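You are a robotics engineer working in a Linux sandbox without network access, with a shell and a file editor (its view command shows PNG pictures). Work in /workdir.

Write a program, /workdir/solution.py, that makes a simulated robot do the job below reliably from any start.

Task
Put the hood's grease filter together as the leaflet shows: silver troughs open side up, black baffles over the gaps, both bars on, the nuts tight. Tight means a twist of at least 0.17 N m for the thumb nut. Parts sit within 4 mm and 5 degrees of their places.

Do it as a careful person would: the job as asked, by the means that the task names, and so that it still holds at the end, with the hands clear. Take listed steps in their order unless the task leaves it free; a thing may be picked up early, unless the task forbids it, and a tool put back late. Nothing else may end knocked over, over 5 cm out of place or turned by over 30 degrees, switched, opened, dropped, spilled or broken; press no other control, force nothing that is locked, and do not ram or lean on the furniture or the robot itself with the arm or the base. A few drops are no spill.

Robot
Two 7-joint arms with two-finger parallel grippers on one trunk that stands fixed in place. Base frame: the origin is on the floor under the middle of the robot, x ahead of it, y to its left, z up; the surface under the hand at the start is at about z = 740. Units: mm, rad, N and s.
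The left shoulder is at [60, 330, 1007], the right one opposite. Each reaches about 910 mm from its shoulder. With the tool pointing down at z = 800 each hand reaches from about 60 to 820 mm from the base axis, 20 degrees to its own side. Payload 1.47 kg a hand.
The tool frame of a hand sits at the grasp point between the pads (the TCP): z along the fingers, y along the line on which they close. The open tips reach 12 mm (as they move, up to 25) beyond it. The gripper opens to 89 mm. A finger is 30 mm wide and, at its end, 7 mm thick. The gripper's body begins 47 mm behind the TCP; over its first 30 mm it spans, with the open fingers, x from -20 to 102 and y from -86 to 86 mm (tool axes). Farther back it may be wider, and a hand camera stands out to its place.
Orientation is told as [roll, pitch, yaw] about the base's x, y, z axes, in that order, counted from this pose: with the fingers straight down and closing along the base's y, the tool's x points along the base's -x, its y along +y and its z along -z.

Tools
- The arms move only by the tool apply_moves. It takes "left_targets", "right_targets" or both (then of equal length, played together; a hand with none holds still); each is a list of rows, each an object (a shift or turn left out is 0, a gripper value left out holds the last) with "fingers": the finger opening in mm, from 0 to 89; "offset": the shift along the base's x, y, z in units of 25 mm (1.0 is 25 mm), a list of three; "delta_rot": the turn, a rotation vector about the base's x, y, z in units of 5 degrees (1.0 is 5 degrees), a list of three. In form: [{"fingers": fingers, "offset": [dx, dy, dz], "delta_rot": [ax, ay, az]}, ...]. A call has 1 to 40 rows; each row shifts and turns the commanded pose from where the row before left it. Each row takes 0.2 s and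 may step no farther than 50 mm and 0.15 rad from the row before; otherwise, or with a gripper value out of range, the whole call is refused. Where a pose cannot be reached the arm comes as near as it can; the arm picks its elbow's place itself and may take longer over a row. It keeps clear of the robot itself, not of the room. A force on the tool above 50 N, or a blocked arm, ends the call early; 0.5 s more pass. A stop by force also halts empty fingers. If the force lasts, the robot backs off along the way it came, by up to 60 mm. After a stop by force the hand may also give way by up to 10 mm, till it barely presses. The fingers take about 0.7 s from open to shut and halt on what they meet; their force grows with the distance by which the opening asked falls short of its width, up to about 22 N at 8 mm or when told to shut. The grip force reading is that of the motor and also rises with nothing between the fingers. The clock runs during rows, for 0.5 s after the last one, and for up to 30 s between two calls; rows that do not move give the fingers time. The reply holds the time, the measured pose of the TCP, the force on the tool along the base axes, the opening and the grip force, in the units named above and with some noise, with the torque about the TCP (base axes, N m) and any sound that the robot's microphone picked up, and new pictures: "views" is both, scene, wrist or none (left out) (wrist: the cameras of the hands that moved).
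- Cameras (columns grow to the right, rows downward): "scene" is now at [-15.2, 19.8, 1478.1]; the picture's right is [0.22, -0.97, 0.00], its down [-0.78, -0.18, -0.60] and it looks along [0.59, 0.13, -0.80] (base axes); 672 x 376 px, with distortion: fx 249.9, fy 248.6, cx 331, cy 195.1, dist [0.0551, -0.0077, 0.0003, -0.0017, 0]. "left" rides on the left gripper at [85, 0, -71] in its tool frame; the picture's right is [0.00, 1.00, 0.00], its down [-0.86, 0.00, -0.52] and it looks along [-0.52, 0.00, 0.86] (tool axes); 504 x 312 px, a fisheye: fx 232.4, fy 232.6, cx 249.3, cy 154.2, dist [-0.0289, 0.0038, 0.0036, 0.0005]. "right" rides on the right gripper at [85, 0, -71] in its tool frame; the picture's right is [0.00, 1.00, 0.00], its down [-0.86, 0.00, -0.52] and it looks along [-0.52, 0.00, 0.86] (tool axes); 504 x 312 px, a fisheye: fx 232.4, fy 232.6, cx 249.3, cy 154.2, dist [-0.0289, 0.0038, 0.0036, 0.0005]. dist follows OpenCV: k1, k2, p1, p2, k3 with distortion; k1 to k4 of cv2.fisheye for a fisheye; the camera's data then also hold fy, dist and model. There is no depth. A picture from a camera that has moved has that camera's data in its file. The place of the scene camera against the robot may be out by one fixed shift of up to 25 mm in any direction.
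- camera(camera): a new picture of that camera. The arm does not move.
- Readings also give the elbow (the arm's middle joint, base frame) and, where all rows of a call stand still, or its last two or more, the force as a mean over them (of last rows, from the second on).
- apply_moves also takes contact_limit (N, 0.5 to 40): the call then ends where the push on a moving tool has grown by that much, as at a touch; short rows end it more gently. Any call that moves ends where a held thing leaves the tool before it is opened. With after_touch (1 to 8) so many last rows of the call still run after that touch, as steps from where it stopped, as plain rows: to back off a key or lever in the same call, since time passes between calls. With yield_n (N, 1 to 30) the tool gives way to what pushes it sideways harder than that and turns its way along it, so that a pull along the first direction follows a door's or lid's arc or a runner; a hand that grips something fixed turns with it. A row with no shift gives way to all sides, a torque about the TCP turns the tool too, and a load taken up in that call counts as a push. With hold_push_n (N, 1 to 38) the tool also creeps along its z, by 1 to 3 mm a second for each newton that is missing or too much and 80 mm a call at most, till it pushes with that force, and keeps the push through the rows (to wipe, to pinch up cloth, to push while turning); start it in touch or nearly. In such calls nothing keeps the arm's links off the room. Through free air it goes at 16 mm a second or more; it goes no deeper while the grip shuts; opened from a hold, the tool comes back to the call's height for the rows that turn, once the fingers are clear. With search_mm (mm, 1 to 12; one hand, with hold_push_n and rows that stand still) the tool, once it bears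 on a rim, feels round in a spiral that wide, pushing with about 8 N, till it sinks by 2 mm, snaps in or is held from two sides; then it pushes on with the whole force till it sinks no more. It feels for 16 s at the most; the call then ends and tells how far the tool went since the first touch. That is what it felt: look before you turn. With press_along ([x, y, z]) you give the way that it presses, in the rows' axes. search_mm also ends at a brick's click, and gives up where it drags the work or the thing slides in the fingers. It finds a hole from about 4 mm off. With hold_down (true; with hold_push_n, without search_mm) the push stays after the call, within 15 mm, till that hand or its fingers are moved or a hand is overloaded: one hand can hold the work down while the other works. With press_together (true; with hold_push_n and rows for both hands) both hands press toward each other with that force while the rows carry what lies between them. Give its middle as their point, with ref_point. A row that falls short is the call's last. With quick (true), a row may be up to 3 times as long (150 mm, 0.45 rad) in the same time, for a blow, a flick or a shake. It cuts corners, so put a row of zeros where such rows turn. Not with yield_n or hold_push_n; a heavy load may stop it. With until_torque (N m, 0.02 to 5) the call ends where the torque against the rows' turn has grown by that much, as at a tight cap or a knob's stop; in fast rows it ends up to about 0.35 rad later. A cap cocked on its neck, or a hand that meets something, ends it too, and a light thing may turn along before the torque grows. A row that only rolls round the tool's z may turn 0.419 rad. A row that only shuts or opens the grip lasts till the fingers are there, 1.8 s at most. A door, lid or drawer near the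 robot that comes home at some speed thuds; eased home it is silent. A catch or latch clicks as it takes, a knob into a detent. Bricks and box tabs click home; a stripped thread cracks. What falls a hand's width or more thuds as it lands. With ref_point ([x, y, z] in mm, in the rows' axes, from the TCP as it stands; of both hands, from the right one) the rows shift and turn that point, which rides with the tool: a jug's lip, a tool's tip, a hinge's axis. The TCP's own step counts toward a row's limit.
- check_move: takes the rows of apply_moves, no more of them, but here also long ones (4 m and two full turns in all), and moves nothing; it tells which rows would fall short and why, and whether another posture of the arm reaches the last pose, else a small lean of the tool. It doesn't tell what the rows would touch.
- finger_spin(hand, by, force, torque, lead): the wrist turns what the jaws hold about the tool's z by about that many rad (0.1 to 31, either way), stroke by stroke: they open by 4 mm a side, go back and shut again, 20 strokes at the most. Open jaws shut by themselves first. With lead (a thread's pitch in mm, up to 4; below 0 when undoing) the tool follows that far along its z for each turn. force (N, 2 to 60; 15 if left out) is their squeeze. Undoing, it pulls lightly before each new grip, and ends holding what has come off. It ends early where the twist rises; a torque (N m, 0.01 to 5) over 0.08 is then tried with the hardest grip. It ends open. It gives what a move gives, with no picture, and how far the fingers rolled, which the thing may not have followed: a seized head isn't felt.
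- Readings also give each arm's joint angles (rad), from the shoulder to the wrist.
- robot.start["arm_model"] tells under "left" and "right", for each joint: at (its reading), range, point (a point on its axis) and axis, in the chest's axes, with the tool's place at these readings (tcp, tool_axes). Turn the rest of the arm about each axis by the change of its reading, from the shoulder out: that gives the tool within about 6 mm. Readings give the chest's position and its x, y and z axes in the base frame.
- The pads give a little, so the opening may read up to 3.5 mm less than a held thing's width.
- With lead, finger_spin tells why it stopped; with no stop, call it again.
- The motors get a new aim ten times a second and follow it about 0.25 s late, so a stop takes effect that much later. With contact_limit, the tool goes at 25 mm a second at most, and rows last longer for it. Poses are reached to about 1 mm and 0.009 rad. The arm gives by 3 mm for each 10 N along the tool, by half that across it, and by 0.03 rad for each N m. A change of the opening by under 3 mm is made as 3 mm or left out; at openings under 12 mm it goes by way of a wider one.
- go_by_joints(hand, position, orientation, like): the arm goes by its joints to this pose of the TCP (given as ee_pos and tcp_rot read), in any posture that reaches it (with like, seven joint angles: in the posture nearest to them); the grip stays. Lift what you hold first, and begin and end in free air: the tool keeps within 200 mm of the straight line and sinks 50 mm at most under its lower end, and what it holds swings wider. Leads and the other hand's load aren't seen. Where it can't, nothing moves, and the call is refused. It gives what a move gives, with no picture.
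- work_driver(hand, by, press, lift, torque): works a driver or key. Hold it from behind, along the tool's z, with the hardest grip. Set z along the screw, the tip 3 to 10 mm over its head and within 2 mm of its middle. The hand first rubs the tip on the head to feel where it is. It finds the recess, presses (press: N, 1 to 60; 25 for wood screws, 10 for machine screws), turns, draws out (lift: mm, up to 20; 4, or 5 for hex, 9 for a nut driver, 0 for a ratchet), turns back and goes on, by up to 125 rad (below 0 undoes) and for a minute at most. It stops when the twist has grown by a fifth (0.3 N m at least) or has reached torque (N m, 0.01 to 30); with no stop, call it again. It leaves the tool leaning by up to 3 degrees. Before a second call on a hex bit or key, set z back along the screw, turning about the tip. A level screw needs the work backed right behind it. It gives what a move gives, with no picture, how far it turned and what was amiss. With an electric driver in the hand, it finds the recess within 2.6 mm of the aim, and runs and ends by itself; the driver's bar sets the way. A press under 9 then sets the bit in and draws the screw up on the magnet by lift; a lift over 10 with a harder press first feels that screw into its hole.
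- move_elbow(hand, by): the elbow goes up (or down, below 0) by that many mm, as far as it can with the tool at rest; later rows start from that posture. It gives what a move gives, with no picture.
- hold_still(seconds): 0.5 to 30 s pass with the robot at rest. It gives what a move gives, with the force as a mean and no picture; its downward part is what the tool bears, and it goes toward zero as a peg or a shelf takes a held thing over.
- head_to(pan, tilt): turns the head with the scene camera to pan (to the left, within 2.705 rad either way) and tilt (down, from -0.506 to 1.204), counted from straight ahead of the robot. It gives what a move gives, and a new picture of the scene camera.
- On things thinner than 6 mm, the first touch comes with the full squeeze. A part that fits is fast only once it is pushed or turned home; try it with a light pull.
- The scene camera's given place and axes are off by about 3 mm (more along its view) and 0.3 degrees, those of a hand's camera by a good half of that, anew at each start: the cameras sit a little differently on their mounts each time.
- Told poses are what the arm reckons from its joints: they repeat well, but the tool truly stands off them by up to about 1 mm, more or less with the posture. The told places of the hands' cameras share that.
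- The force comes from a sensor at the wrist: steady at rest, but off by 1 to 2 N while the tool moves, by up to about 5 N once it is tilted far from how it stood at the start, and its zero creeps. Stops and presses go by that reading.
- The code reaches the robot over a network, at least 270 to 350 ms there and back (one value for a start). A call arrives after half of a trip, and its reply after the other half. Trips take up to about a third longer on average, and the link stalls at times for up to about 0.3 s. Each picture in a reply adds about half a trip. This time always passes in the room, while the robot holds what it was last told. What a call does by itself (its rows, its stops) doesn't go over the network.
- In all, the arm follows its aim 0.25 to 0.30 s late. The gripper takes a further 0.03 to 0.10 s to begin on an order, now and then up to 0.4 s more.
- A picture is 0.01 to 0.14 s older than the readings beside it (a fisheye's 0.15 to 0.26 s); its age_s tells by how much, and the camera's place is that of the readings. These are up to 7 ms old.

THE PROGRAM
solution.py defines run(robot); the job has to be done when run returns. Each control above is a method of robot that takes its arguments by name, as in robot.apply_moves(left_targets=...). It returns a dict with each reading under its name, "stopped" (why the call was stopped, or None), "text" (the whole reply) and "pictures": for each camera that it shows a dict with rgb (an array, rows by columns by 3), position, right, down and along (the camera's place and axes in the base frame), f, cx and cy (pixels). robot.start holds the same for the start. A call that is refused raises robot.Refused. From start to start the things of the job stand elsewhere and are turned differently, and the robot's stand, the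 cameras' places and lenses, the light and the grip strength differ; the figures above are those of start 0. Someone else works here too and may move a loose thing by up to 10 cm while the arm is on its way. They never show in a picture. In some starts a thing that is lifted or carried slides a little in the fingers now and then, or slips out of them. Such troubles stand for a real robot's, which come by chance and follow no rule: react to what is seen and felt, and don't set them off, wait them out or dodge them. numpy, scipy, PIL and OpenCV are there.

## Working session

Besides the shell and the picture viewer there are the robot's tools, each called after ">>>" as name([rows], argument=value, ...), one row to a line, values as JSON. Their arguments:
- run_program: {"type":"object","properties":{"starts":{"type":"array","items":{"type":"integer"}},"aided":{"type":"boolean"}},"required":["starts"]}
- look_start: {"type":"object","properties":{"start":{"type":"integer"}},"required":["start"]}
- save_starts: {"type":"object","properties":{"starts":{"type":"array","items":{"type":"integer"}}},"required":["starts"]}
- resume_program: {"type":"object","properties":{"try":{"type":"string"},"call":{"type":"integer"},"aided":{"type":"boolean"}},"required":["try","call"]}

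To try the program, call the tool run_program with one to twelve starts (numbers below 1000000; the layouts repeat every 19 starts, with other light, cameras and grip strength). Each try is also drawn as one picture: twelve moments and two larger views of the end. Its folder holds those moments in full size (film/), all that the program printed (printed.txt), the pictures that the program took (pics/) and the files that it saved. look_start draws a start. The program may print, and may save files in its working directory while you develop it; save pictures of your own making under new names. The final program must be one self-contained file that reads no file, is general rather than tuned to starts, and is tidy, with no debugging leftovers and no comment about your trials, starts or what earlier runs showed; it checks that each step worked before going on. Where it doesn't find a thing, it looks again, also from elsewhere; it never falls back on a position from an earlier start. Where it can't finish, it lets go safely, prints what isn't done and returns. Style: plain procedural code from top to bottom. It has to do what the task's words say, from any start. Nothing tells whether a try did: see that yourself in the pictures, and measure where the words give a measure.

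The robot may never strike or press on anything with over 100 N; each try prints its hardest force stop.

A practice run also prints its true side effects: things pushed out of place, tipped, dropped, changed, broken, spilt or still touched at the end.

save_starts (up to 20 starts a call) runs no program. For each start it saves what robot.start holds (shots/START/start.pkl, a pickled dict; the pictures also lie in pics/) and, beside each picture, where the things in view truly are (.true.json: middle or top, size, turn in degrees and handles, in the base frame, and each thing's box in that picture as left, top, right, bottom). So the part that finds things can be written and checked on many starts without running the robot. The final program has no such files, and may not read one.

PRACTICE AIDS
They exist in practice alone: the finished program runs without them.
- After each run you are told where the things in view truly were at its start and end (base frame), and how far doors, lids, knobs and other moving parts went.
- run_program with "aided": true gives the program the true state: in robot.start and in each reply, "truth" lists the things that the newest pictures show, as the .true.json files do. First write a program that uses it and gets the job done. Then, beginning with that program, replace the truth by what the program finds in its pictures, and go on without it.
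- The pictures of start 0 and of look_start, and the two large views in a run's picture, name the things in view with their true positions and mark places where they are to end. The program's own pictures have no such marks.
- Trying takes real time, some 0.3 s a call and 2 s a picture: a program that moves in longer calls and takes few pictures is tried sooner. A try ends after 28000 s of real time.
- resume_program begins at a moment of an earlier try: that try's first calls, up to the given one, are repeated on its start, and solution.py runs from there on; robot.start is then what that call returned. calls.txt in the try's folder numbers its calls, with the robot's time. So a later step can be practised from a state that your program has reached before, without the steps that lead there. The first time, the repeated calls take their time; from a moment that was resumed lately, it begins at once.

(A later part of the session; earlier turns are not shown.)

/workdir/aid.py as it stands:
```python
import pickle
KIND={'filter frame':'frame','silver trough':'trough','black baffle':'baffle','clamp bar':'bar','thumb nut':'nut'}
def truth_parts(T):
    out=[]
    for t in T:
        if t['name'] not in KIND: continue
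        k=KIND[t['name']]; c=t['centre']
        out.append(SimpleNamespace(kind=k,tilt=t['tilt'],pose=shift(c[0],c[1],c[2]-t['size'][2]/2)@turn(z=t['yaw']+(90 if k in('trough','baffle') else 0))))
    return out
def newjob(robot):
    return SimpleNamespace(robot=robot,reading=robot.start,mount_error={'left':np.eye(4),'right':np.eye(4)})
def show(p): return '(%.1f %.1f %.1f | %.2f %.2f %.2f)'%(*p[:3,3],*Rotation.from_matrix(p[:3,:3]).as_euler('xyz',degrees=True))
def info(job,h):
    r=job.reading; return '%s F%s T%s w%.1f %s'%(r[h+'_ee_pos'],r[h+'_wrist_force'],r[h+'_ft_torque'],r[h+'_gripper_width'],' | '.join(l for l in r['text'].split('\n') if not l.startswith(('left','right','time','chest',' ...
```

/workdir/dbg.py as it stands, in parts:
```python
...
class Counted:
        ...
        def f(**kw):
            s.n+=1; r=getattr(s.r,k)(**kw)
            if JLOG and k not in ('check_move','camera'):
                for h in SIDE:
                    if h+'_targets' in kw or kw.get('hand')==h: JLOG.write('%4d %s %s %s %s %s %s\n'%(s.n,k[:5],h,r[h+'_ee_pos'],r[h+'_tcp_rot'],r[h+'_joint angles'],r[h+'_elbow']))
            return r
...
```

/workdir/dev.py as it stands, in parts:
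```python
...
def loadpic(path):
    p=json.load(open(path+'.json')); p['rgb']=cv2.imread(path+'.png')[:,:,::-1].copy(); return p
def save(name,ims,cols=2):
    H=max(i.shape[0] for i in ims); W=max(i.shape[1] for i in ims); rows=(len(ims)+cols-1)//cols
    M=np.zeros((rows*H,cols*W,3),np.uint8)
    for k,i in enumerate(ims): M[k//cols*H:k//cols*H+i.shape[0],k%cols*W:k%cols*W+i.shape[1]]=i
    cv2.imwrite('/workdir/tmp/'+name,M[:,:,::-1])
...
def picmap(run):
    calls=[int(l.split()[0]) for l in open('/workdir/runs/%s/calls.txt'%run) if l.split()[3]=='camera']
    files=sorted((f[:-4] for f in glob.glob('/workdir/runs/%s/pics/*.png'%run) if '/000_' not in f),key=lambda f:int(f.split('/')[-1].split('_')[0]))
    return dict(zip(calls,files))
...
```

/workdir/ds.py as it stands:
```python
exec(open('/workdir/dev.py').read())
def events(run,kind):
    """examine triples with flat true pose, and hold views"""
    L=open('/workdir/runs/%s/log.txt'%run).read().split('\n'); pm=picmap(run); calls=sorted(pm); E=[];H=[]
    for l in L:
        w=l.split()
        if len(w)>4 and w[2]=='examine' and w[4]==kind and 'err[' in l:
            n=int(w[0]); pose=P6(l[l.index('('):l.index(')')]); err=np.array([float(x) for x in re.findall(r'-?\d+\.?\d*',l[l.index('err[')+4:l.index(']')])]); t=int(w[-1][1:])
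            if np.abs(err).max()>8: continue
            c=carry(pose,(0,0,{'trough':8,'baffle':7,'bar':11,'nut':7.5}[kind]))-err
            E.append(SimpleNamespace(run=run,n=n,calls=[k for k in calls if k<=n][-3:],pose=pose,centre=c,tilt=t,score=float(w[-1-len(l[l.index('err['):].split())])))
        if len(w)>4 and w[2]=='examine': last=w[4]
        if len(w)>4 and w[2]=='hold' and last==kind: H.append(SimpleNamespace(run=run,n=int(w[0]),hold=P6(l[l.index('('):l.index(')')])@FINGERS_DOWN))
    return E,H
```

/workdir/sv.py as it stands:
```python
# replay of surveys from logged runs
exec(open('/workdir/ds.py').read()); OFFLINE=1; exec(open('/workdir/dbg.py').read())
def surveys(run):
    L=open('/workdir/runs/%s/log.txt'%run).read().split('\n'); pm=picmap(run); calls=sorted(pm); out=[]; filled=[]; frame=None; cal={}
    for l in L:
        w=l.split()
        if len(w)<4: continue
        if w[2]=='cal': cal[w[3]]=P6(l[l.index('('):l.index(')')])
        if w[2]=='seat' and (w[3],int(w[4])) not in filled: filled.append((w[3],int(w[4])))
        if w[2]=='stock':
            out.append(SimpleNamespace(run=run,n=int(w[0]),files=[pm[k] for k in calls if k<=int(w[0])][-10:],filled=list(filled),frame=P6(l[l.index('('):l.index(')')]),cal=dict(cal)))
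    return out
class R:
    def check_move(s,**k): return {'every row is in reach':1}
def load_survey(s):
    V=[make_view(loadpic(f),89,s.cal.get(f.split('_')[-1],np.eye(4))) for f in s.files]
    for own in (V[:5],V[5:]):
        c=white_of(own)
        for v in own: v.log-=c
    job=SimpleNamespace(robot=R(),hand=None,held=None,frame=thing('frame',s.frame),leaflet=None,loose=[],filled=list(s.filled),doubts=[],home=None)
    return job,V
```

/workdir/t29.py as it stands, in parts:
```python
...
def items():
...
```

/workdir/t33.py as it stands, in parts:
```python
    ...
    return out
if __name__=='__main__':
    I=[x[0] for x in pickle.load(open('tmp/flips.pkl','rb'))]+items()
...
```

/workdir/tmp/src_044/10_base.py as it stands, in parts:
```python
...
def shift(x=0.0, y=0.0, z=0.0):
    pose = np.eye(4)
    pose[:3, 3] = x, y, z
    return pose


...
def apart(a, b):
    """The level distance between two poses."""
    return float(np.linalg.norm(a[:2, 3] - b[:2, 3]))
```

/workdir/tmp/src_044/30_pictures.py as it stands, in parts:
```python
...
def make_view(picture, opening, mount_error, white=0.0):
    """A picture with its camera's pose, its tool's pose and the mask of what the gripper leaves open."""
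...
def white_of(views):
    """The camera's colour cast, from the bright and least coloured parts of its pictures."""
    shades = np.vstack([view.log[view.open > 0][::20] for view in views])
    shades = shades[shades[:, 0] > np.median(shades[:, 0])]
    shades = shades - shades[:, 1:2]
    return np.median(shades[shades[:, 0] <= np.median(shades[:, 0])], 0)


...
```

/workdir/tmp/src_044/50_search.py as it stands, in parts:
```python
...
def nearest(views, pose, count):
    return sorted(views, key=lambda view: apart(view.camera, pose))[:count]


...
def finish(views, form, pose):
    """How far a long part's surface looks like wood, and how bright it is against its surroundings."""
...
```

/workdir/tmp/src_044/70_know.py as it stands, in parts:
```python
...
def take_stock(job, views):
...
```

>>> run_program(starts=[500,501,502,503,504,505,506,507,508,509,510,511])

```text
start 500: the program ran to its end; ended at 1627 s after 603 calls; force stops 0; side effects: none; picture: runs/044_start500/film.png
truly, at the start (base frame, mm): filter frame middle [591.0, 38.0, 759.0], turned -91.0 degrees; silver trough middle [488.0, 308.0, 756.0], turned 3.0 degrees; silver trough middle [548.0, 311.0, 756.0], turned 3.0 degrees; silver trough middle [608.0, 314.0, 756.0], turned 3.0 degrees; silver trough middle [667.0, 317.0, 756.0], turned 3.0 degrees; silver trough middle [727.0, 320.0, 756.0], turned 3.0 degrees; black baffle middle [551.0, -235.0, 755.0], turned 5.0 degrees; black baffle middle [611.0, -230.0, 755.0], turned 5.0 degrees; black baffle middle [671.0, -225.0, 755.0], turned 5.0 degrees; black baffle middle [731.0, -221.0, 755.0], turned 5.0 degrees; clamp bar middle [606.0, 452.0, 759.0], turned 3.0 degrees; clamp bar middle [627.0,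 -367.0, 759.0], turned 5.0 degrees; thumb nut middle [460.0, -143.0, 755.0], turned -66.0 degrees; thumb nut middle [460.0, -199.0, 755.0], turned -37.0 degrees; thumb nut middle [445.0, -270.0, 752.0], turned 92.0 degrees; thumb nut middle [456.0, -323.0, 751.0], turned 84.0 degrees
truly, at the end (base frame, mm): filter frame middle [594.0, 40.0, 759.0], turned -91.0 degrees; silver trough middle [595.0, 136.0, 752.0], turned 89.0 degrees; silver trough middle [594.0, 87.0, 752.0], turned 89.0 degrees; silver trough middle [594.0, 40.0, 752.0], turned 89.0 degrees; silver trough middle [593.0, -8.0, 752.0], turned 89.0 degrees; silver trough middle [593.0, -56.0, 752.0], turned 89.0 degrees; black baffle middle [593.0, -33.0, 757.0], turned -91.0 degrees; black baffle middle [593.0, 15.0, 757.0], turned -91.0 degrees; black baffle middle [594.0, 63.0, 757.0], turned -91.0 degrees; black baffle middle [594.0, 111.0, 757.0], turned -90.0 degrees; clamp bar middle [679.0, 39.0, 775.0], turned -91.0 degrees; clamp bar middle [508.0, 40.0, 775.0], turned 89.0 degrees; thumb nut middle [507.0, -82.0, 777.0], turned 42.0 degrees; thumb nut middle [677.0, -84.0, 777.0], turned 11.0 degrees; thumb nut middle [680.0, 162.0, 777.0], turned 140.0 degrees; thumb nut middle [510.0, 164.0, 777.0], turned 77.0 degrees
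Setback: the trough is no longer where it was
The filter is assembled and its nuts are tight.

start 501: the program ran to its end; ended at 1826 s after 624 calls; force stops 0; side effects: none; picture: runs/044_start501/film.png
truly, at the start (base frame, mm): filter frame middle [589.0, 57.0, 759.0], turned -175.0 degrees; silver trough middle [485.0, 293.0, 756.0], turned -177.0 degrees; silver trough middle [557.0, 323.0, 756.0], turned 3.0 degrees; silver trough middle [617.0, 327.0, 756.0], turned 3.0 degrees; silver trough middle [677.0, 330.0, 756.0], turned 3.0 degrees; silver trough middle [737.0, 333.0, 756.0], turned 3.0 degrees; black baffle middle [565.0, -235.0, 755.0], turned 0.0 degrees; black baffle middle [625.0, -235.0, 755.0], turned 0.0 degrees; black baffle middle [685.0, -235.0, 755.0], turned 0.0 degrees; black baffle middle [745.0, -235.0, 755.0], turned 0.0 degrees; clamp bar middle [638.0, 461.0, 759.0], turned 7.0 degrees; clamp bar middle [524.0, -370.0, 759.0], turned -1.0 degrees; thumb nut middle [476.0, -137.0, 755.0], turned 47.0 degrees; thumb nut middle [461.0, -320.0, 749.0], turned -136.0 degrees; thumb nut middle [746.0, -374.0, 755.0], turned 134.0 degrees; thumb nut middle [505.0, -320.0, 755.0], turned -90.0 degrees
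truly, at the end (base frame, mm): filter frame middle [583.0, 54.0, 759.0], turned -175.0 degrees; silver trough middle [679.0, 62.0, 752.0], turned -175.0 degrees; silver trough middle [630.0, 57.0, 752.0], turned 5.0 degrees; silver trough middle [582.0, 53.0, 752.0], turned 5.0 degrees; silver trough middle [535.0, 49.0, 752.0], turned 5.0 degrees; silver trough middle [488.0, 44.0, 752.0], turned 5.0 degrees; black baffle middle [654.0, 61.0, 757.0], turned 6.0 degrees; black baffle middle [606.0, 56.0, 757.0], turned 5.0 degrees; black baffle middle [558.0, 52.0, 757.0], turned 5.0 degrees; black baffle middle [510.0, 47.0, 757.0], turned -174.0 degrees; clamp bar middle [575.0, 138.0, 775.0], turned 6.0 degrees; clamp bar middle [591.0, -31.0, 775.0], turned 6.0 degrees; thumb nut middle [468.0, -43.0, 777.0], turned 96.0 degrees; thumb nut middle [697.0, 150.0, 777.0], turned -109.0 degrees; thumb nut middle [452.0, 127.0, 777.0], turned -174.0 degrees; thumb nut middle [713.0, -19.0, 777.0], turned -100.0 degrees
Setback: the nut slipped out of the fingers
The filter is assembled and its nuts are tight.

start 502: the program ran to its end; ended at 1780 s after 606 calls; force stops 0; side effects: none; picture: runs/044_start502/film.png
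truly, at the start (base frame, mm): filter frame middle [582.0, 44.0, 759.0], turned -7.0 degrees; silver trough middle [454.0, 329.0, 752.0], turned 0.0 degrees; silver trough middle [550.0, 286.0, 756.0], turned 3.0 degrees; silver trough middle [625.0, 315.0, 756.0], turned 0.0 degrees; silver trough middle [685.0, 315.0, 756.0], turned 0.0 degrees; silver trough middle [765.0, 265.0, 756.0], turned 176.0 degrees; black baffle middle [565.0, -235.0, 755.0], turned 0.0 degrees; black baffle middle [625.0, -235.0, 755.0], turned 0.0 degrees; black baffle middle [685.0, -235.0, 755.0], turned 0.0 degrees; black baffle middle [745.0, -235.0, 755.0], turned 0.0 degrees; clamp bar middle [630.0, 453.0, 759.0], turned 0.0 degrees; clamp bar middle [630.0, -373.0, 759.0], turned 0.0 degrees; thumb nut middle [459.0, -120.0, 747.0], turned -118.0 degrees; thumb nut middle [473.0, -230.0, 755.0], turned -126.0 degrees; thumb nut middle [463.0, -293.0, 751.0], turned 168.0 degrees; thumb nut middle [509.0, -156.0, 755.0], turned 57.0 degrees
truly, at the end (base frame, mm): filter frame middle [580.0, 47.0, 759.0], turned -7.0 degrees; silver trough middle [675.0, 34.0, 752.0], turned -8.0 degrees; silver trough middle [628.0, 41.0, 752.0], turned -7.0 degrees; silver trough middle [580.0, 47.0, 752.0], turned -8.0 degrees; silver trough middle [533.0, 54.0, 752.0], turned -7.0 degrees; silver trough middle [485.0, 59.0, 752.0], turned -7.0 degrees; black baffle middle [603.0, 45.0, 757.0], turned -7.0 degrees; black baffle middle [557.0, 51.0, 757.0], turned -8.0 degrees; black baffle middle [509.0, 57.0, 757.0], turned -8.0 degrees; black baffle middle [652.0, 38.0, 757.0], turned 172.0 degrees; clamp bar middle [591.0, 132.0, 775.0], turned -7.0 degrees; clamp bar middle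 [569.0, -37.0, 775.0], turned -8.0 degrees; thumb nut middle [469.0, 147.0, 777.0], turned -170.0 degrees; thumb nut middle [691.0, -53.0, 777.0], turned -168.0 degrees; thumb nut middle [447.0, -21.0, 777.0], turned -153.0 degrees; thumb nut middle [713.0, 116.0, 777.0], turned -53.0 degrees
Setback: the left arm was stopped: stopped in row 8 (left hand): the held thing left the tool; the commanded pose is now the measured one
The filter is assembled and its nuts are tight.

start 503: the program ran to its end; ended at 1681 s after 602 calls; force stops 0; side effects: none; picture: runs/044_start503/film.png
truly, at the start (base frame, mm): filter frame middle [608.0, -64.0, 759.0], turned -92.0 degrees; silver trough middle [470.0, 208.0, 756.0], turned 4.0 degrees; silver trough middle [530.0, 213.0, 756.0], turned 4.0 degrees; silver trough middle [590.0, 217.0, 756.0], turned 4.0 degrees; silver trough middle [649.0, 222.0, 756.0], turned 4.0 degrees; silver trough middle [709.0, 227.0, 756.0], turned 4.0 degrees; black baffle middle [557.0, -328.0, 755.0], turned -3.0 degrees; black baffle middle [617.0, -331.0, 755.0], turned -3.0 degrees; black baffle middle [677.0, -334.0, 755.0], turned -3.0 degrees; black baffle middle [737.0, -337.0, 755.0], turned -3.0 degrees; clamp bar middle [646.0, 353.0, 759.0], turned -1.0 degrees; clamp bar middle [615.0, -469.0, 759.0], turned -3.0 degrees; thumb nut middle [485.0, -234.0, 755.0], turned 10.0 degrees; thumb nut middle [444.0, -288.0, 752.0], turned -84.0 degrees; thumb nut middle [517.0, -307.0, 755.0], turned -92.0 degrees; thumb nut middle [493.0, -410.0, 755.0], turned -93.0 degrees
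truly, at the end (base frame, mm): filter frame middle [608.0, -63.0, 759.0], turned -92.0 degrees; silver trough middle [611.0, 34.0, 752.0], turned 88.0 degrees; silver trough middle [609.0, -15.0, 752.0], turned 88.0 degrees; silver trough middle [608.0, -63.0, 752.0], turned 88.0 degrees; silver trough middle [604.0, -159.0, 752.0], turned -92.0 degrees; silver trough middle [606.0, -110.0, 752.0], turned -92.0 degrees; black baffle middle [605.0, -134.0, 757.0], turned 88.0 degrees; black baffle middle [608.0, -89.0, 757.0], turned -92.0 degrees; black baffle middle [609.0, -40.0, 757.0], turned -92.0 degrees; black baffle middle [611.0, 9.0, 757.0], turned -92.0 degrees; clamp bar middle [524.0, -60.0, 775.0], turned -92.0 degrees; clamp bar middle [693.0, -66.0, 775.0], turned 88.0 degrees; thumb nut middle [689.0, -188.0, 777.0], turned 103.0 degrees; thumb nut middle [697.0, 58.0, 777.0], turned -9.0 degrees; thumb nut middle [527.0, 63.0, 777.0], turned -18.0 degrees; thumb nut middle [519.0, -183.0, 777.0], turned -134.0 degrees
Setback: the right arm was stopped: stopped in row 4 (right hand): the held thing left the tool; the commanded pose is now the measured one
The filter is assembled and its nuts are tight.

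start 504: the program ran to its end; ended at 1808 s after 704 calls; force stops 0; side effects: none; picture: runs/044_start504/film.png
truly, at the start (base frame, mm): filter frame middle [572.0, 46.0, 759.0], turned -94.0 degrees; silver trough middle [487.0, 311.0, 756.0], turned 3.0 degrees; silver trough middle [547.0, 314.0, 756.0], turned 3.0 degrees; silver trough middle [607.0, 317.0, 756.0], turned 3.0 degrees; silver trough middle [667.0, 320.0, 756.0], turned 3.0 degrees; silver trough middle [727.0, 323.0, 756.0], turned 3.0 degrees; black baffle middle [561.0, -223.0, 755.0], turned 0.0 degrees; black baffle middle [621.0, -223.0, 755.0], turned 0.0 degrees; black baffle middle [681.0, -223.0, 755.0], turned 0.0 degrees; black baffle middle [741.0, -224.0, 755.0], turned 0.0 degrees; clamp bar middle [605.0, 455.0, 759.0], turned 3.0 degrees; clamp bar middle [625.0, -361.0, 759.0], turned 0.0 degrees; thumb nut middle [501.0, -142.0, 755.0], turned -90.0 degrees; thumb nut middle [459.0, -208.0, 752.0], turned 159.0 degrees; thumb nut middle [458.0, -134.0, 751.0], turned 98.0 degrees; thumb nut middle [466.0, -300.0, 755.0], turned -90.0 degrees
truly, at the end (base frame, mm): filter frame middle [569.0, 45.0, 759.0], turned -94.0 degrees; silver trough middle [576.0, 141.0, 752.0], turned 86.0 degrees; silver trough middle [572.0, 93.0, 752.0], turned 86.0 degrees; silver trough middle [569.0, 46.0, 752.0], turned 86.0 degrees; silver trough middle [565.0, -2.0, 752.0], turned 86.0 degrees; silver trough middle [562.0, -51.0, 752.0], turned 86.0 degrees; black baffle middle [564.0, -26.0, 757.0], turned -94.0 degrees; black baffle middle [568.0, 21.0, 757.0], turned -94.0 degrees; black baffle middle [571.0, 69.0, 757.0], turned -95.0 degrees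; black baffle middle [575.0, 118.0, 757.0], turned -94.0 degrees; clamp bar middle [653.0, 39.0, 775.0], turned -94.0 degrees; clamp bar middle [484.0, 52.0, 775.0], turned 86.0 degrees; thumb nut middle [662.0, 162.0, 777.0], turned -144.0 degrees; thumb nut middle [475.0, -71.0, 777.0], turned 110.0 degrees; thumb nut middle [493.0, 174.0, 777.0], turned -147.0 degrees; thumb nut middle [645.0, -83.0, 777.0], turned -12.0 degrees
Setback: the left arm was stopped: stopped in row 4 (left hand): the held thing left the tool; the commanded pose is now the measured one
Setback: the left arm was stopped: stopped in row 8 (left hand): the held thing left the tool; the commanded pose is now the measured one
Setback: the left arm was stopped: stopped in row 4 (left hand): the held thing left the tool; the commanded pose is now the measured one
The filter is assembled and its nuts are tight.

start 505: the program ran to its end; ended at 1832 s after 634 calls; force stops 0; side effects: none; picture: runs/044_start505/film.png
truly, at the start (base frame, mm): filter frame middle [620.0, 1.0, 759.0], turned -173.0 degrees; silver trough middle [505.0, 315.0, 756.0], turned 0.0 degrees; silver trough middle [565.0, 315.0, 756.0], turned 0.0 degrees; silver trough middle [625.0, 315.0, 756.0], turned 0.0 degrees; silver trough middle [685.0, 315.0, 756.0], turned 0.0 degrees; silver trough middle [745.0, 315.0, 756.0], turned 0.0 degrees; black baffle middle [559.0, -238.0, 755.0], turned 0.0 degrees; black baffle middle [619.0, -238.0, 755.0], turned 0.0 degrees; black baffle middle [679.0, -238.0, 755.0], turned 0.0 degrees; black baffle middle [739.0, -238.0, 755.0], turned 0.0 degrees; clamp bar middle [630.0, 453.0, 759.0], turned 0.0 degrees; clamp bar middle [624.0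, -376.0, 759.0], turned 0.0 degrees; thumb nut middle [467.0, -283.0, 755.0], turned -171.0 degrees; thumb nut middle [792.0, -344.0, 751.0], turned 86.0 degrees; thumb nut middle [792.0, -243.0, 751.0], turned 123.0 degrees; thumb nut middle [471.0, -179.0, 755.0], turned -60.0 degrees
truly, at the end (base frame, mm): filter frame middle [613.0, 0.0, 759.0], turned -174.0 degrees; silver trough middle [708.0, 10.0, 752.0], turned 6.0 degrees; silver trough middle [660.0, 5.0, 752.0], turned 6.0 degrees; silver trough middle [613.0, 0.0, 752.0], turned 6.0 degrees; silver trough middle [565.0, -5.0, 752.0], turned 6.0 degrees; silver trough middle [518.0, -10.0, 752.0], turned -174.0 degrees; black baffle middle [684.0, 9.0, 757.0], turned 6.0 degrees; black baffle middle [635.0, 3.0, 757.0], turned 6.0 degrees; black baffle middle [589.0, -2.0, 757.0], turned 6.0 degrees; black baffle middle [541.0, -7.0, 757.0], turned 6.0 degrees; clamp bar middle [604.0, 84.0, 775.0], turned 6.0 degrees; clamp bar middle [622.0, -83.0, 775.0], turned 6.0 degrees; thumb nut middle [744.0, -71.0, 777.0], turned -147.0 degrees; thumb nut middle [726.0, 98.0, 777.0], turned -41.0 degrees; thumb nut middle [482.0, 72.0, 777.0], turned 36.0 degrees; thumb nut middle [500.0, -97.0, 777.0], turned -20.0 degrees
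The filter is assembled and its nuts are tight.

start 506: the program ran to its end; ended at 1523 s after 528 calls; force stops 0; side effects: none; picture: runs/044_start506/film.png
truly, at the start (base frame, mm): filter frame middle [564.0, 42.0, 759.0], turned -93.0 degrees; silver trough middle [492.0, 319.0, 756.0], turned -1.0 degrees; silver trough middle [552.0, 318.0, 756.0], turned -1.0 degrees; silver trough middle [629.0, 322.0, 756.0], turned -1.0 degrees; silver trough middle [672.0, 315.0, 756.0], turned -1.0 degrees; silver trough middle [732.0, 313.0, 756.0], turned -1.0 degrees; black baffle middle [565.0, -235.0, 755.0], turned 0.0 degrees; black baffle middle [625.0, -235.0, 755.0], turned 0.0 degrees; black baffle middle [685.0, -235.0, 755.0], turned 0.0 degrees; black baffle middle [745.0, -235.0, 755.0], turned 0.0 degrees; clamp bar middle [620.0, 454.0, 759.0], turned -1.0 degrees; clamp bar middle [656.0, -372.0, 759.0], turned -177.0 degrees; thumb nut middle [476.0, -132.0, 755.0], turned 176.0 degrees; thumb nut middle [522.0, -165.0, 755.0], turned 97.0 degrees; thumb nut middle [505.0, -265.0, 755.0], turned -90.0 degrees; thumb nut middle [490.0, -210.0, 755.0], turned -110.0 degrees
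truly, at the end (base frame, mm): filter frame middle [561.0, 44.0, 759.0], turned -93.0 degrees; silver trough middle [567.0, 140.0, 752.0], turned 87.0 degrees; silver trough middle [564.0, 91.0, 752.0], turned 87.0 degrees; silver trough middle [555.0, -52.0, 752.0], turned 87.0 degrees; silver trough middle [561.0, 44.0, 752.0], turned 86.0 degrees; silver trough middle [558.0, -4.0, 752.0], turned 87.0 degrees; black baffle middle [557.0, -29.0, 757.0], turned -94.0 degrees; black baffle middle [560.0, 18.0, 757.0], turned -94.0 degrees; black baffle middle [563.0, 66.0, 757.0], turned -94.0 degrees; black baffle middle [566.0, 115.0, 757.0], turned 87.0 degrees; clamp bar middle [646.0, 38.0, 775.0], turned -93.0 degrees; clamp bar middle [477.0, 50.0, 775.0], turned -93.0 degrees; thumb nut middle [484.0, 172.0, 777.0], turned -131.0 degrees; thumb nut middle [654.0, 162.0, 777.0], turned -16.0 degrees; thumb nut middle [469.0, -74.0, 777.0], turned -131.0 degrees; thumb nut middle [639.0, -84.0, 777.0], turned -45.0 degrees
Setback: the fingers met something on their way to the trough
The filter is assembled and its nuts are tight.

start 507: the program ran to its end; ended at 1561 s after 794 calls; force stops 0; side effects: none; picture: runs/044_start507/film.png
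truly, at the start (base frame, mm): filter frame middle [613.0, 25.0, 759.0], turned 179.0 degrees; silver trough middle [485.0, 275.0, 756.0], turned -2.0 degrees; silver trough middle [545.0, 274.0, 756.0], turned -2.0 degrees; silver trough middle [605.0, 272.0, 756.0], turned -2.0 degrees; silver trough middle [665.0, 270.0, 756.0], turned -2.0 degrees; silver trough middle [725.0, 269.0, 756.0], turned -2.0 degrees; black baffle middle [550.0, -232.0, 755.0], turned -3.0 degrees; black baffle middle [610.0, -235.0, 755.0], turned -3.0 degrees; black baffle middle [670.0, -238.0, 755.0], turned -3.0 degrees; black baffle middle [730.0, -242.0, 755.0], turned -3.0 degrees; clamp bar middle [613.0, 410.0, 759.0], turned -2.0 degrees; clamp bar middle [607.0, -373.0, 759.0], turned -3.0 degrees; thumb nut middle [500.0, -295.0, 755.0], turned 100.0 degrees; thumb nut middle [787.0, -205.0, 750.0], turned 80.0 degrees; thumb nut middle [453.0, -128.0, 751.0], turned -104.0 degrees; thumb nut middle [460.0, -201.0, 755.0], turned 123.0 degrees
truly, at the end (base frame, mm): filter frame middle [589.0, 24.0, 759.0], turned 178.0 degrees; silver trough middle [685.0, 21.0, 752.0], turned -2.0 degrees; silver trough middle [637.0, 22.0, 752.0], turned -2.0 degrees; silver trough middle [589.0, 23.0, 752.0], turned -2.0 degrees; silver trough middle [541.0, 25.0, 752.0], turned -2.0 degrees; silver trough middle [493.0, 27.0, 752.0], turned -2.0 degrees; black baffle middle [550.0, -232.0, 755.0], turned -3.0 degrees; black baffle middle [610.0, -235.0, 755.0], turned -3.0 degrees; black baffle middle [670.0, -238.0, 755.0], turned -3.0 degrees; black baffle middle [730.0, -242.0, 755.0], turned -3.0 degrees; clamp bar middle [613.0, 410.0, 759.0], turned -2.0 degrees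; clamp bar middle [607.0, -373.0, 759.0], turned -3.0 degrees; thumb nut middle [500.0, -295.0, 755.0], turned 100.0 degrees; thumb nut middle [787.0, -205.0, 750.0], turned 80.0 degrees; thumb nut middle [453.0, -128.0, 751.0], turned -104.0 degrees; thumb nut middle [460.0, -201.0, 755.0], turned 123.0 degrees
Setback: no loose baffle is in sight
Setback: the baffle is not where it was seen
Setback: no loose baffle is in sight
Setback: no loose baffle is in sight
Setback: the baffle is not where it was seen
Setback: no loose baffle is in sight
Setback: no loose baffle is in sight
Setback: the fingers did not get hold of the baffle
Setback: no loose baffle is in sight
Setback: the baffle is not where it was seen
Setback: no loose baffle is in sight
Setback: no loose baffle is in sight
Setback: the baffle is not where it was seen
Setback: the baffle is not where it was seen
Setback: no loose baffle is in sight
Setback: no loose baffle is in sight
Setback: no loose baffle is in sight
Setback: no loose baffle is in sight
Setback: the baffle is not where it was seen
Setback: the baffle is not where it was seen
Setback: the baffle is not where it was seen
Setback: the baffle is not where it was seen
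Setback: the baffle is no longer where it was
Setback: no loose baffle is in sight
Not fitted: 4 x baffle, 2 x bar, 4 x nut
The frame stands 23 mm from where it was found.

start 508: the program ran to its end; ended at 1822 s after 693 calls; force stops 0; side effects: none; picture: runs/044_start508/film.png
truly, at the start (base frame, mm): filter frame middle [658.0, 43.0, 759.0], turned -88.0 degrees; silver trough middle [535.0, 319.0, 756.0], turned -2.0 degrees; silver trough middle [595.0, 317.0, 756.0], turned -2.0 degrees; silver trough middle [655.0, 315.0, 756.0], turned -2.0 degrees; silver trough middle [715.0, 313.0, 756.0], turned -2.0 degrees; silver trough middle [775.0, 311.0, 756.0], turned -2.0 degrees; black baffle middle [615.0, -235.0, 755.0], turned 0.0 degrees; black baffle middle [675.0, -235.0, 755.0], turned 0.0 degrees; black baffle middle [735.0, -235.0, 755.0], turned 0.0 degrees; black baffle middle [812.0, -208.0, 755.0], turned -176.0 degrees; clamp bar middle [664.0, 452.0, 759.0], turned -2.0 degrees; clamp bar middle [680.0, -373.0, 759.0], turned 0.0 degrees; thumb nut middle [512.0, -170.0, 751.0], turned 94.0 degrees; thumb nut middle [500.0, -229.0, 752.0], turned 94.0 degrees; thumb nut middle [535.0, -276.0, 755.0], turned 136.0 degrees; thumb nut middle [511.0, -337.0, 749.0], turned 153.0 degrees
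truly, at the end (base frame, mm): filter frame middle [652.0, 44.0, 759.0], turned -88.0 degrees; silver trough middle [647.0, 140.0, 752.0], turned 92.0 degrees; silver trough middle [650.0, 92.0, 752.0], turned 92.0 degrees; silver trough middle [651.0, 44.0, 752.0], turned 92.0 degrees; silver trough middle [653.0, -4.0, 752.0], turned 92.0 degrees; silver trough middle [654.0, -52.0, 752.0], turned 92.0 degrees; black baffle middle [654.0, -28.0, 757.0], turned -88.0 degrees; black baffle middle [651.0, 68.0, 757.0], turned -88.0 degrees; black baffle middle [653.0, 18.0, 757.0], turned -88.0 degrees; black baffle middle [649.0, 117.0, 757.0], turned -88.0 degrees; clamp bar middle [567.0, 40.0, 775.0], turned -88.0 degrees; clamp bar middle [736.0, 46.0, 775.0], turned 92.0 degrees; thumb nut middle [562.0, 164.0, 777.0], turned -166.0 degrees; thumb nut middle [732.0, 170.0, 777.0], turned -144.0 degrees; thumb nut middle [741.0, -76.0, 777.0], turned -130.0 degrees; thumb nut middle [571.0, -82.0, 777.0], turned -94.0 degrees
Setback: the baffle is not where it was seen
The filter is assembled and its nuts are tight.

start 509: the program ran to its end; ended at 1635 s after 624 calls; force stops 0; side effects: none; picture: runs/044_start509/film.png
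truly, at the start (base frame, mm): filter frame middle [594.0, 31.0, 759.0], turned 177.0 degrees; silver trough middle [460.0, 298.0, 755.0], turned -32.0 degrees; silver trough middle [565.0, 315.0, 756.0], turned 0.0 degrees; silver trough middle [625.0, 315.0, 756.0], turned 0.0 degrees; silver trough middle [685.0, 315.0, 756.0], turned 0.0 degrees; silver trough middle [745.0, 315.0, 756.0], turned 0.0 degrees; black baffle middle [565.0, -235.0, 755.0], turned 0.0 degrees; black baffle middle [625.0, -235.0, 755.0], turned 0.0 degrees; black baffle middle [685.0, -235.0, 755.0], turned 0.0 degrees; black baffle middle [745.0, -235.0, 755.0], turned 0.0 degrees; clamp bar middle [550.0, 459.0, 759.0], turned -176.0 degrees; clamp bar middle [593.0, -381.0, 759.0], turned 172.0 degrees; thumb nut middle [507.0, -196.0, 755.0], turned -1.0 degrees; thumb nut middle [517.0, -305.0, 755.0], turned 169.0 degrees; thumb nut middle [505.0, -265.0, 755.0], turned -90.0 degrees; thumb nut middle [461.0, -264.0, 749.0], turned 166.0 degrees
truly, at the end (base frame, mm): filter frame middle [585.0, 29.0, 759.0], turned 177.0 degrees; silver trough middle [681.0, 24.0, 752.0], turned -2.0 degrees; silver trough middle [633.0, 27.0, 752.0], turned -2.0 degrees; silver trough middle [585.0, 29.0, 752.0], turned -3.0 degrees; silver trough middle [538.0, 30.0, 752.0], turned -3.0 degrees; silver trough middle [489.0, 33.0, 752.0], turned -3.0 degrees; black baffle middle [658.0, 26.0, 757.0], turned -3.0 degrees; black baffle middle [610.0, 28.0, 757.0], turned -2.0 degrees; black baffle middle [563.0, 30.0, 757.0], turned -3.0 degrees; black baffle middle [514.0, 32.0, 757.0], turned -2.0 degrees; clamp bar middle [590.0, 114.0, 775.0], turned 178.0 degrees; clamp bar middle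 [582.0, -56.0, 775.0], turned 178.0 degrees; thumb nut middle [466.0, 119.0, 777.0], turned 78.0 degrees; thumb nut middle [458.0, -51.0, 777.0], turned 158.0 degrees; thumb nut middle [704.0, -61.0, 777.0], turned -129.0 degrees; thumb nut middle [712.0, 109.0, 777.0], turned 164.0 degrees
Setback: the fingers did not get hold of the trough
The filter is assembled and its nuts are tight.

start 510: the program ran to its end; ended at 1576 s after 561 calls; force stops 0; side effects: none; picture: runs/044_start510/film.png
truly, at the start (base frame, mm): filter frame middle [572.0, 47.0, 759.0], turned -97.0 degrees; silver trough middle [460.0, 413.0, 753.0], turned 179.0 degrees; silver trough middle [565.0, 315.0, 756.0], turned 0.0 degrees; silver trough middle [625.0, 315.0, 756.0], turned 0.0 degrees; silver trough middle [685.0, 315.0, 756.0], turned 0.0 degrees; silver trough middle [745.0, 315.0, 756.0], turned 0.0 degrees; black baffle middle [546.0, -231.0, 755.0], turned -1.0 degrees; black baffle middle [606.0, -231.0, 755.0], turned -1.0 degrees; black baffle middle [666.0, -232.0, 755.0], turned -1.0 degrees; black baffle middle [726.0, -233.0, 755.0], turned -1.0 degrees; clamp bar middle [630.0, 453.0, 759.0], turned 0.0 degrees; clamp bar middle [609.0, -369.0, 759.0], turned -1.0 degrees; thumb nut middle [487.0, -150.0, 755.0], turned -91.0 degrees; thumb nut middle [461.0, -197.0, 755.0], turned -168.0 degrees; thumb nut middle [486.0, -260.0, 755.0], turned -91.0 degrees; thumb nut middle [467.0, -326.0, 755.0], turned -112.0 degrees
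truly, at the end (base frame, mm): filter frame middle [572.0, 44.0, 759.0], turned -97.0 degrees; silver trough middle [584.0, 140.0, 752.0], turned -96.0 degrees; silver trough middle [578.0, 92.0, 752.0], turned 83.0 degrees; silver trough middle [573.0, 44.0, 752.0], turned 83.0 degrees; silver trough middle [567.0, -3.0, 752.0], turned 83.0 degrees; silver trough middle [562.0, -51.0, 752.0], turned 83.0 degrees; black baffle middle [565.0, -27.0, 757.0], turned -97.0 degrees; black baffle middle [570.0, 19.0, 757.0], turned -97.0 degrees; black baffle middle [575.0, 66.0, 757.0], turned -97.0 degrees; black baffle middle [580.0, 115.0, 757.0], turned -96.0 degrees; clamp bar middle [488.0, 54.0, 775.0], turned -96.0 degrees; clamp bar middle [657.0, 35.0, 775.0], turned 83.0 degrees; thumb nut middle [502.0, 176.0, 777.0], turned -40.0 degrees; thumb nut middle [474.0, -68.0, 777.0], turned -133.0 degrees; thumb nut middle [671.0, 157.0, 777.0], turned -167.0 degrees; thumb nut middle [643.0, -88.0, 777.0], turned -37.0 degrees
Setback: the right arm was stopped: stopped in row 8 (right hand): the held thing left the tool; the commanded pose is now the measured one
The filter is assembled and its nuts are tight.

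start 511: the program ran to its end; ended at 1766 s after 655 calls; force stops 0; side effects: none; picture: runs/044_start511/film.png
truly, at the start (base frame, mm): filter frame middle [640.0, 140.0, 759.0], turned -90.0 degrees; silver trough middle [517.0, 396.0, 756.0], turned -150.0 degrees; silver trough middle [615.0, 415.0, 756.0], turned 0.0 degrees; silver trough middle [662.0, 397.0, 756.0], turned -178.0 degrees; silver trough middle [735.0, 415.0, 756.0], turned 0.0 degrees; silver trough middle [795.0, 415.0, 756.0], turned 0.0 degrees; black baffle middle [601.0, -137.0, 755.0], turned -2.0 degrees; black baffle middle [661.0, -139.0, 755.0], turned -2.0 degrees; black baffle middle [721.0, -141.0, 755.0], turned -2.0 degrees; black baffle middle [781.0, -143.0, 755.0], turned -2.0 degrees; clamp bar middle [680.0, 553.0, 759.0], turned 0.0 degrees; clamp bar middle [661.0, -277.0, 759.0], turned -2.0 degrees; thumb nut middle [539.0, -32.0, 755.0], turned -92.0 degrees; thumb nut middle [537.0, -93.0, 755.0], turned 9.0 degrees; thumb nut middle [509.0, -173.0, 755.0], turned 122.0 degrees; thumb nut middle [517.0, -220.0, 755.0], turned 88.0 degrees
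truly, at the end (base frame, mm): filter frame middle [633.0, 142.0, 759.0], turned -90.0 degrees; silver trough middle [633.0, 238.0, 752.0], turned -90.0 degrees; silver trough middle [633.0, 190.0, 752.0], turned 89.0 degrees; silver trough middle [633.0, 142.0, 752.0], turned -90.0 degrees; silver trough middle [632.0, 93.0, 752.0], turned 90.0 degrees; silver trough middle [632.0, 45.0, 752.0], turned 90.0 degrees; black baffle middle [632.0, 68.0, 757.0], turned -90.0 degrees; black baffle middle [633.0, 214.0, 757.0], turned 90.0 degrees; black baffle middle [633.0, 167.0, 757.0], turned 90.0 degrees; black baffle middle [632.0, 117.0, 757.0], turned 89.0 degrees; clamp bar middle [717.0, 141.0, 775.0], turned -90.0 degrees; clamp bar middle [548.0, 143.0, 775.0], turned 90.0 degrees; thumb nut middle [719.0, 264.0, 777.0], turned -86.0 degrees; thumb nut middle [549.0, 265.0, 777.0], turned 14.0 degrees; thumb nut middle [717.0, 18.0, 777.0], turned 35.0 degrees; thumb nut middle [547.0, 19.0, 777.0], turned -162.0 degrees
Setback: the baffle is no longer where it was
The filter is assembled and its nuts are tight.
```

```bash
cd /workdir; ls runs/044_start507 | head; cat > t41.py <<'E'
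exec(open('sv.py').read())
def raw_survey(run,first=1):
    fs=sorted((f[:-4] for f in glob.glob('runs/%s/pics/*.png'%run) if '/000_' not in f),key=lambda f:int(f.split('/')[-1].split('_')[0]))
    return SimpleNamespace(run=run,files=fs[first-1:first+9],filled=[],frame=np.eye(4),cal={})
if __name__=='__main__':
    s=raw_survey('044_start507'); job,V=load_survey(s); job.frame=None
    print([f.split('/')[-1] for f in s.files])
    save('a.png',[put(v.rgb,k) for k,v in enumerate(V) if k in (0,1,2,5,6,7)],3)
    def dbg_stock(job,frames): pass
    _po=pick_out
    def pick_out(job,found): job.found=found; _po(job,found)
    take_stock(job,V)
    for p in job.loose: print(p.kind,p.form,show(p.pose),'%.2f'%p.score)
    for c in ((550,-232),(610,-235),(670,-238),(730,-242)):
        for p in job.found:
            if apart(p.pose,shift(*c))<8: print(c,p.kind,p.form,'%.2f'%p.score,np.round(finish(nearest(V,p.pose,4),p.form,p.pose),2))
E
python3 t41.py
```

```text
calls.txt
film
film.png
pics
printed.txt
solution.py
['005_left', '007_left', '010_left', '012_left', '015_left', '020_right', '023_right', '025_right', '028_right', '030_right']
bar bar (613.9 409.4 749.2 | -0.30 0.30 178.51) 0.92
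trough trough (545.5 273.0 750.4 | 1.63 -0.21 88.65) 0.87
trough trough (666.0 269.9 747.4 | -0.83 -0.27 88.62) 0.86
trough trough (484.8 274.5 748.1 | 3.59 -0.37 88.27) 0.85
trough trough (726.0 268.2 748.9 | -4.00 -0.43 88.75) 0.80
trough trough (610.0 271.5 745.9 | -11.67 -1.55 88.36) 0.80
nut nut (500.0 -296.0 744.6 | 0.00 0.00 0.00) 0.75
nut nut (458.0 -200.0 744.6 | 0.00 0.00 0.00) 0.56
(550, -232) baffle baffle 0.14 [ 0.27 -0.92]
(610, -235) baffle baffle 0.14 [ 0.28 -0.88]
(670, -238) baffle baffle 0.19 [ 0.28 -0.84]
(730, -242) baffle baffle 0.20 [ 0.28 -0.91]
(730, -242) trough sidelong 0.00 [ 0.39 -0.66]
```

View /workdir/tmp/a.png

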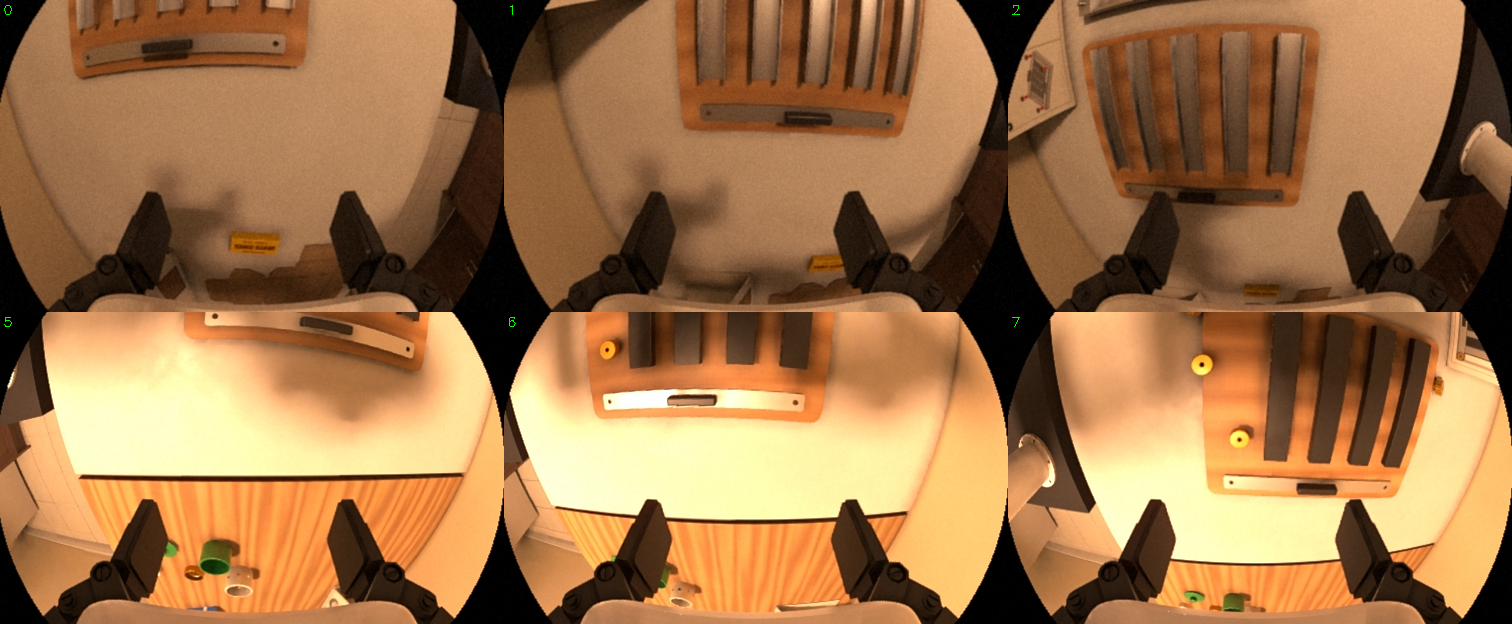

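```bash
cd /workdir
ls shots | wc -l; cat > t42.py <<'E'
exec(open('dev.py').read())
rows=[]; seen=set()
for d in sorted(glob.glob('runs/*_start*'))+sorted(glob.glob('shots/*')):
    n=int(re.findall(r'\d+',d)[-1])
    fs=[f for f in glob.glob(d+'/pics/000_*.png') if 'scene' not in f]
    if n in seen or len(fs)<2: continue
    seen.add(n)
    for f in fs:
        v=make_view(loadpic(f[:-4]),89,np.eye(4)); px=v.rgb[v.open>0]
        rows.append((np.percentile(px[:,1],70),(px>=250).mean(0).round(2),np.percentile(px,70,axis=0),n,f.split('_')[-1][:-4]))
rows.sort(key=lambda r:r[1][0]*1000+r[0])
print(len(rows))
for r in rows[:6]+rows[-22:]: print(r[1:])
E
python3 t42.py
```

```text
39
222
(array([0., 0., 0.]), array([140., 103.,  67.]), 101, 'right')
(array([0., 0., 0.]), array([130., 104.,  77.]), 12, 'right')
(array([0., 0., 0.]), array([151., 107.,  69.]), 15, 'right')
(array([0., 0., 0.]), array([143., 108.,  82.]), 16, 'left')
(array([0., 0., 0.]), array([149., 108.,  76.]), 22, 'right')
(array([0., 0., 0.]), array([151., 112.,  75.]), 57, 'right')
(array([0.02, 0.  , 0.  ]), array([214., 163., 118.]), 404, 'left')
(array([0.02, 0.  , 0.  ]), array([219., 166., 117.]), 116, 'right')
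(array([0.03, 0.  , 0.  ]), array([211., 157., 107.]), 18, 'right')
(array([0.01, 0.  , 0.  ]), array([227., 183., 133.]), 212, 'right')
(array([0.05, 0.  , 0.  ]), array([218., 159., 108.]), 311, 'right')
(array([0.04, 0.  , 0.  ]), array([215., 171., 119.]), 3, 'left')
(array([0.05, 0.  , 0.  ]), array([215., 169., 128.]), 21, 'left')
(array([0.05, 0.  , 0.  ]), array([233., 171., 117.]), 36, 'right')
(array([0.07, 0.  , 0.  ]), array([213., 155., 105.]), 201, 'left')
(array([0.06, 0.  , 0.  ]), array([226., 166., 115.]), 209, 'left')
(array([0.06, 0.  , 0.  ]), array([216., 168., 118.]), 24, 'left')
(array([0.09, 0.  , 0.  ]), array([223., 152.,  99.]), 24, 'right')
(array([0.07, 0.  , 0.  ]), array([224., 174., 123.]), 400, 'right')
(array([0.09, 0.  , 0.  ]), array([223., 167., 119.]), 503, 'right')
(array([0.12, 0.  , 0.  ]), array([232., 181., 123.]), 47, 'right')
(array([0.14, 0.  , 0.  ]), array([231., 188., 134.]), 3, 'right')
(array([0.2, 0. , 0. ]), array([237., 180., 124.]), 0, 'right')
(array([0.23, 0.  , 0.  ]), array([239., 176., 121.]), 17, 'left')
(array([0.23, 0.  , 0.  ]), array([241., 179., 135.]), 117, 'left')
(array([0.24, 0.  , 0.  ]), array([240., 174., 117.]), 2, 'right')
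(array([0.32, 0.01, 0.  ]), array([251., 191., 140.]), 103, 'left')
(array([0.61, 0.08, 0.  ]), array([255., 221., 151.]), 507, 'right')
```

```bash
cd /workdir; cat > t43.py <<'E'
exec(open('t41.py').read().split("if __name__")[0])
def w_new(views,top=245):
    rgb=np.vstack([cv2.GaussianBlur(v.rgb.astype(np.float32),(0,0),0.6)[v.open>0][::20] for v in views])
    rgb=rgb[rgb.max(1)<top]; sh=np.log(rgb+20)
    sh=sh[sh[:,0]>np.median(sh[:,0])]; sh=sh-sh[:,1:2]
    return np.median(sh[sh[:,0]<=np.median(sh[:,0])],0),np.median(sh[sh[:,0]<=np.percentile(sh[:,0],25)],0)
for run in ['044_start507','029_start103','030_start117','044_start503','040_start400','029_start101','044_start500','044_start508']:
    s=raw_survey(run); V=[make_view(loadpic(f),89,np.eye(4)) for f in s.files]
    for own in (V[:5],V[5:]):
        px=np.vstack([v.rgb[v.open>0] for v in own])
        print(run,(px>=250).mean(0).round(2),white_of(own).round(2)[[0,2]],*[w.round(2)[[0,2]] for w in w_new(own)])
s=raw_survey('044_start507'); V=[make_view(loadpic(f),89,np.eye(4)) for f in s.files]
v=V[7]
for name,(x,y) in dict(table=(140,140),table2=(300,215),wood=(235,80),wood2=(370,150),baffle=(270,90),bar=(260,172),nut=(226,125),shadow=(150,100),body=(250,305),fing=(145,215)).items(): print(name,v.rgb[y-1:y+2,x-1:x+2].reshape(-1,3).mean(0).round(),v.rgb[y-1:y+2,x-1:x+2,0].min())
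print(np.bincount(v.rgb[v.open>0][:,0])[235:])
E
python3 t43.py
```

```text
044_start507 [0. 0. 0.] [ 0.27 -0.31] [ 0.27 -0.31] [ 0.27 -0.31]
044_start507 [0.49 0.11 0.  ] [ 0.03 -0.33] [ 0.32 -0.35] [ 0.31 -0.34]
029_start103 [0.11 0.   0.  ] [ 0.21 -0.22] [ 0.22 -0.22] [ 0.21 -0.21]
029_start103 [0. 0. 0.] [ 0.27 -0.33] [ 0.27 -0.33] [ 0.26 -0.31]
030_start117 [0.02 0.   0.  ] [ 0.25 -0.22] [ 0.25 -0.22] [ 0.23 -0.2 ]
030_start117 [0.03 0.   0.  ] [ 0.26 -0.3 ] [ 0.26 -0.3 ] [ 0.25 -0.29]
044_start503 [0. 0. 0.] [ 0.21 -0.25] [ 0.21 -0.25] [ 0.2  -0.23]
044_start503 [0.09 0.   0.  ] [ 0.25 -0.29] [ 0.26 -0.3 ] [ 0.25 -0.28]
040_start400 [0. 0. 0.] [ 0.16 -0.21] [ 0.16 -0.21] [ 0.16 -0.2 ]
040_start400 [0.1 0.  0. ] [ 0.23 -0.3 ] [ 0.23 -0.31] [ 0.23 -0.29]
029_start101 [0. 0. 0.] [ 0.25 -0.28] [ 0.25 -0.28] [ 0.24 -0.26]
029_start101 [0. 0. 0.] [ 0.26 -0.36] [ 0.26 -0.36] [ 0.26 -0.35]
044_start500 [0. 0. 0.] [ 0.23 -0.27] [ 0.23 -0.27] [ 0.22 -0.25]
044_start500 [0.01 0.   0.  ] [ 0.27 -0.37] [ 0.27 -0.37] [ 0.26 -0.35]
044_start508 [0. 0. 0.] [ 0.21 -0.27] [ 0.21 -0.27] [ 0.2  -0.25]
044_start508 [0.02 0.   0.  ] [ 0.28 -0.36] [ 0.28 -0.36] [ 0.27 -0.35]
table [255. 231. 160.] 255
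table2 [255. 249. 173.] 252
wood [246. 138.  69.] 243
wood2 [254. 152.  74.] 253
baffle [98. 68. 45.] 94
bar [254. 210. 144.] 253
nut [255. 253. 112.] 255
shadow [255. 185. 126.] 253
body [205. 138.  90.] 197
fing [77. 47. 28.] 72
[  379   388   432   380   406   429   432   486   484   525   568   545
   618   671   744   857  1072  2098  5423 11283 37157]
```

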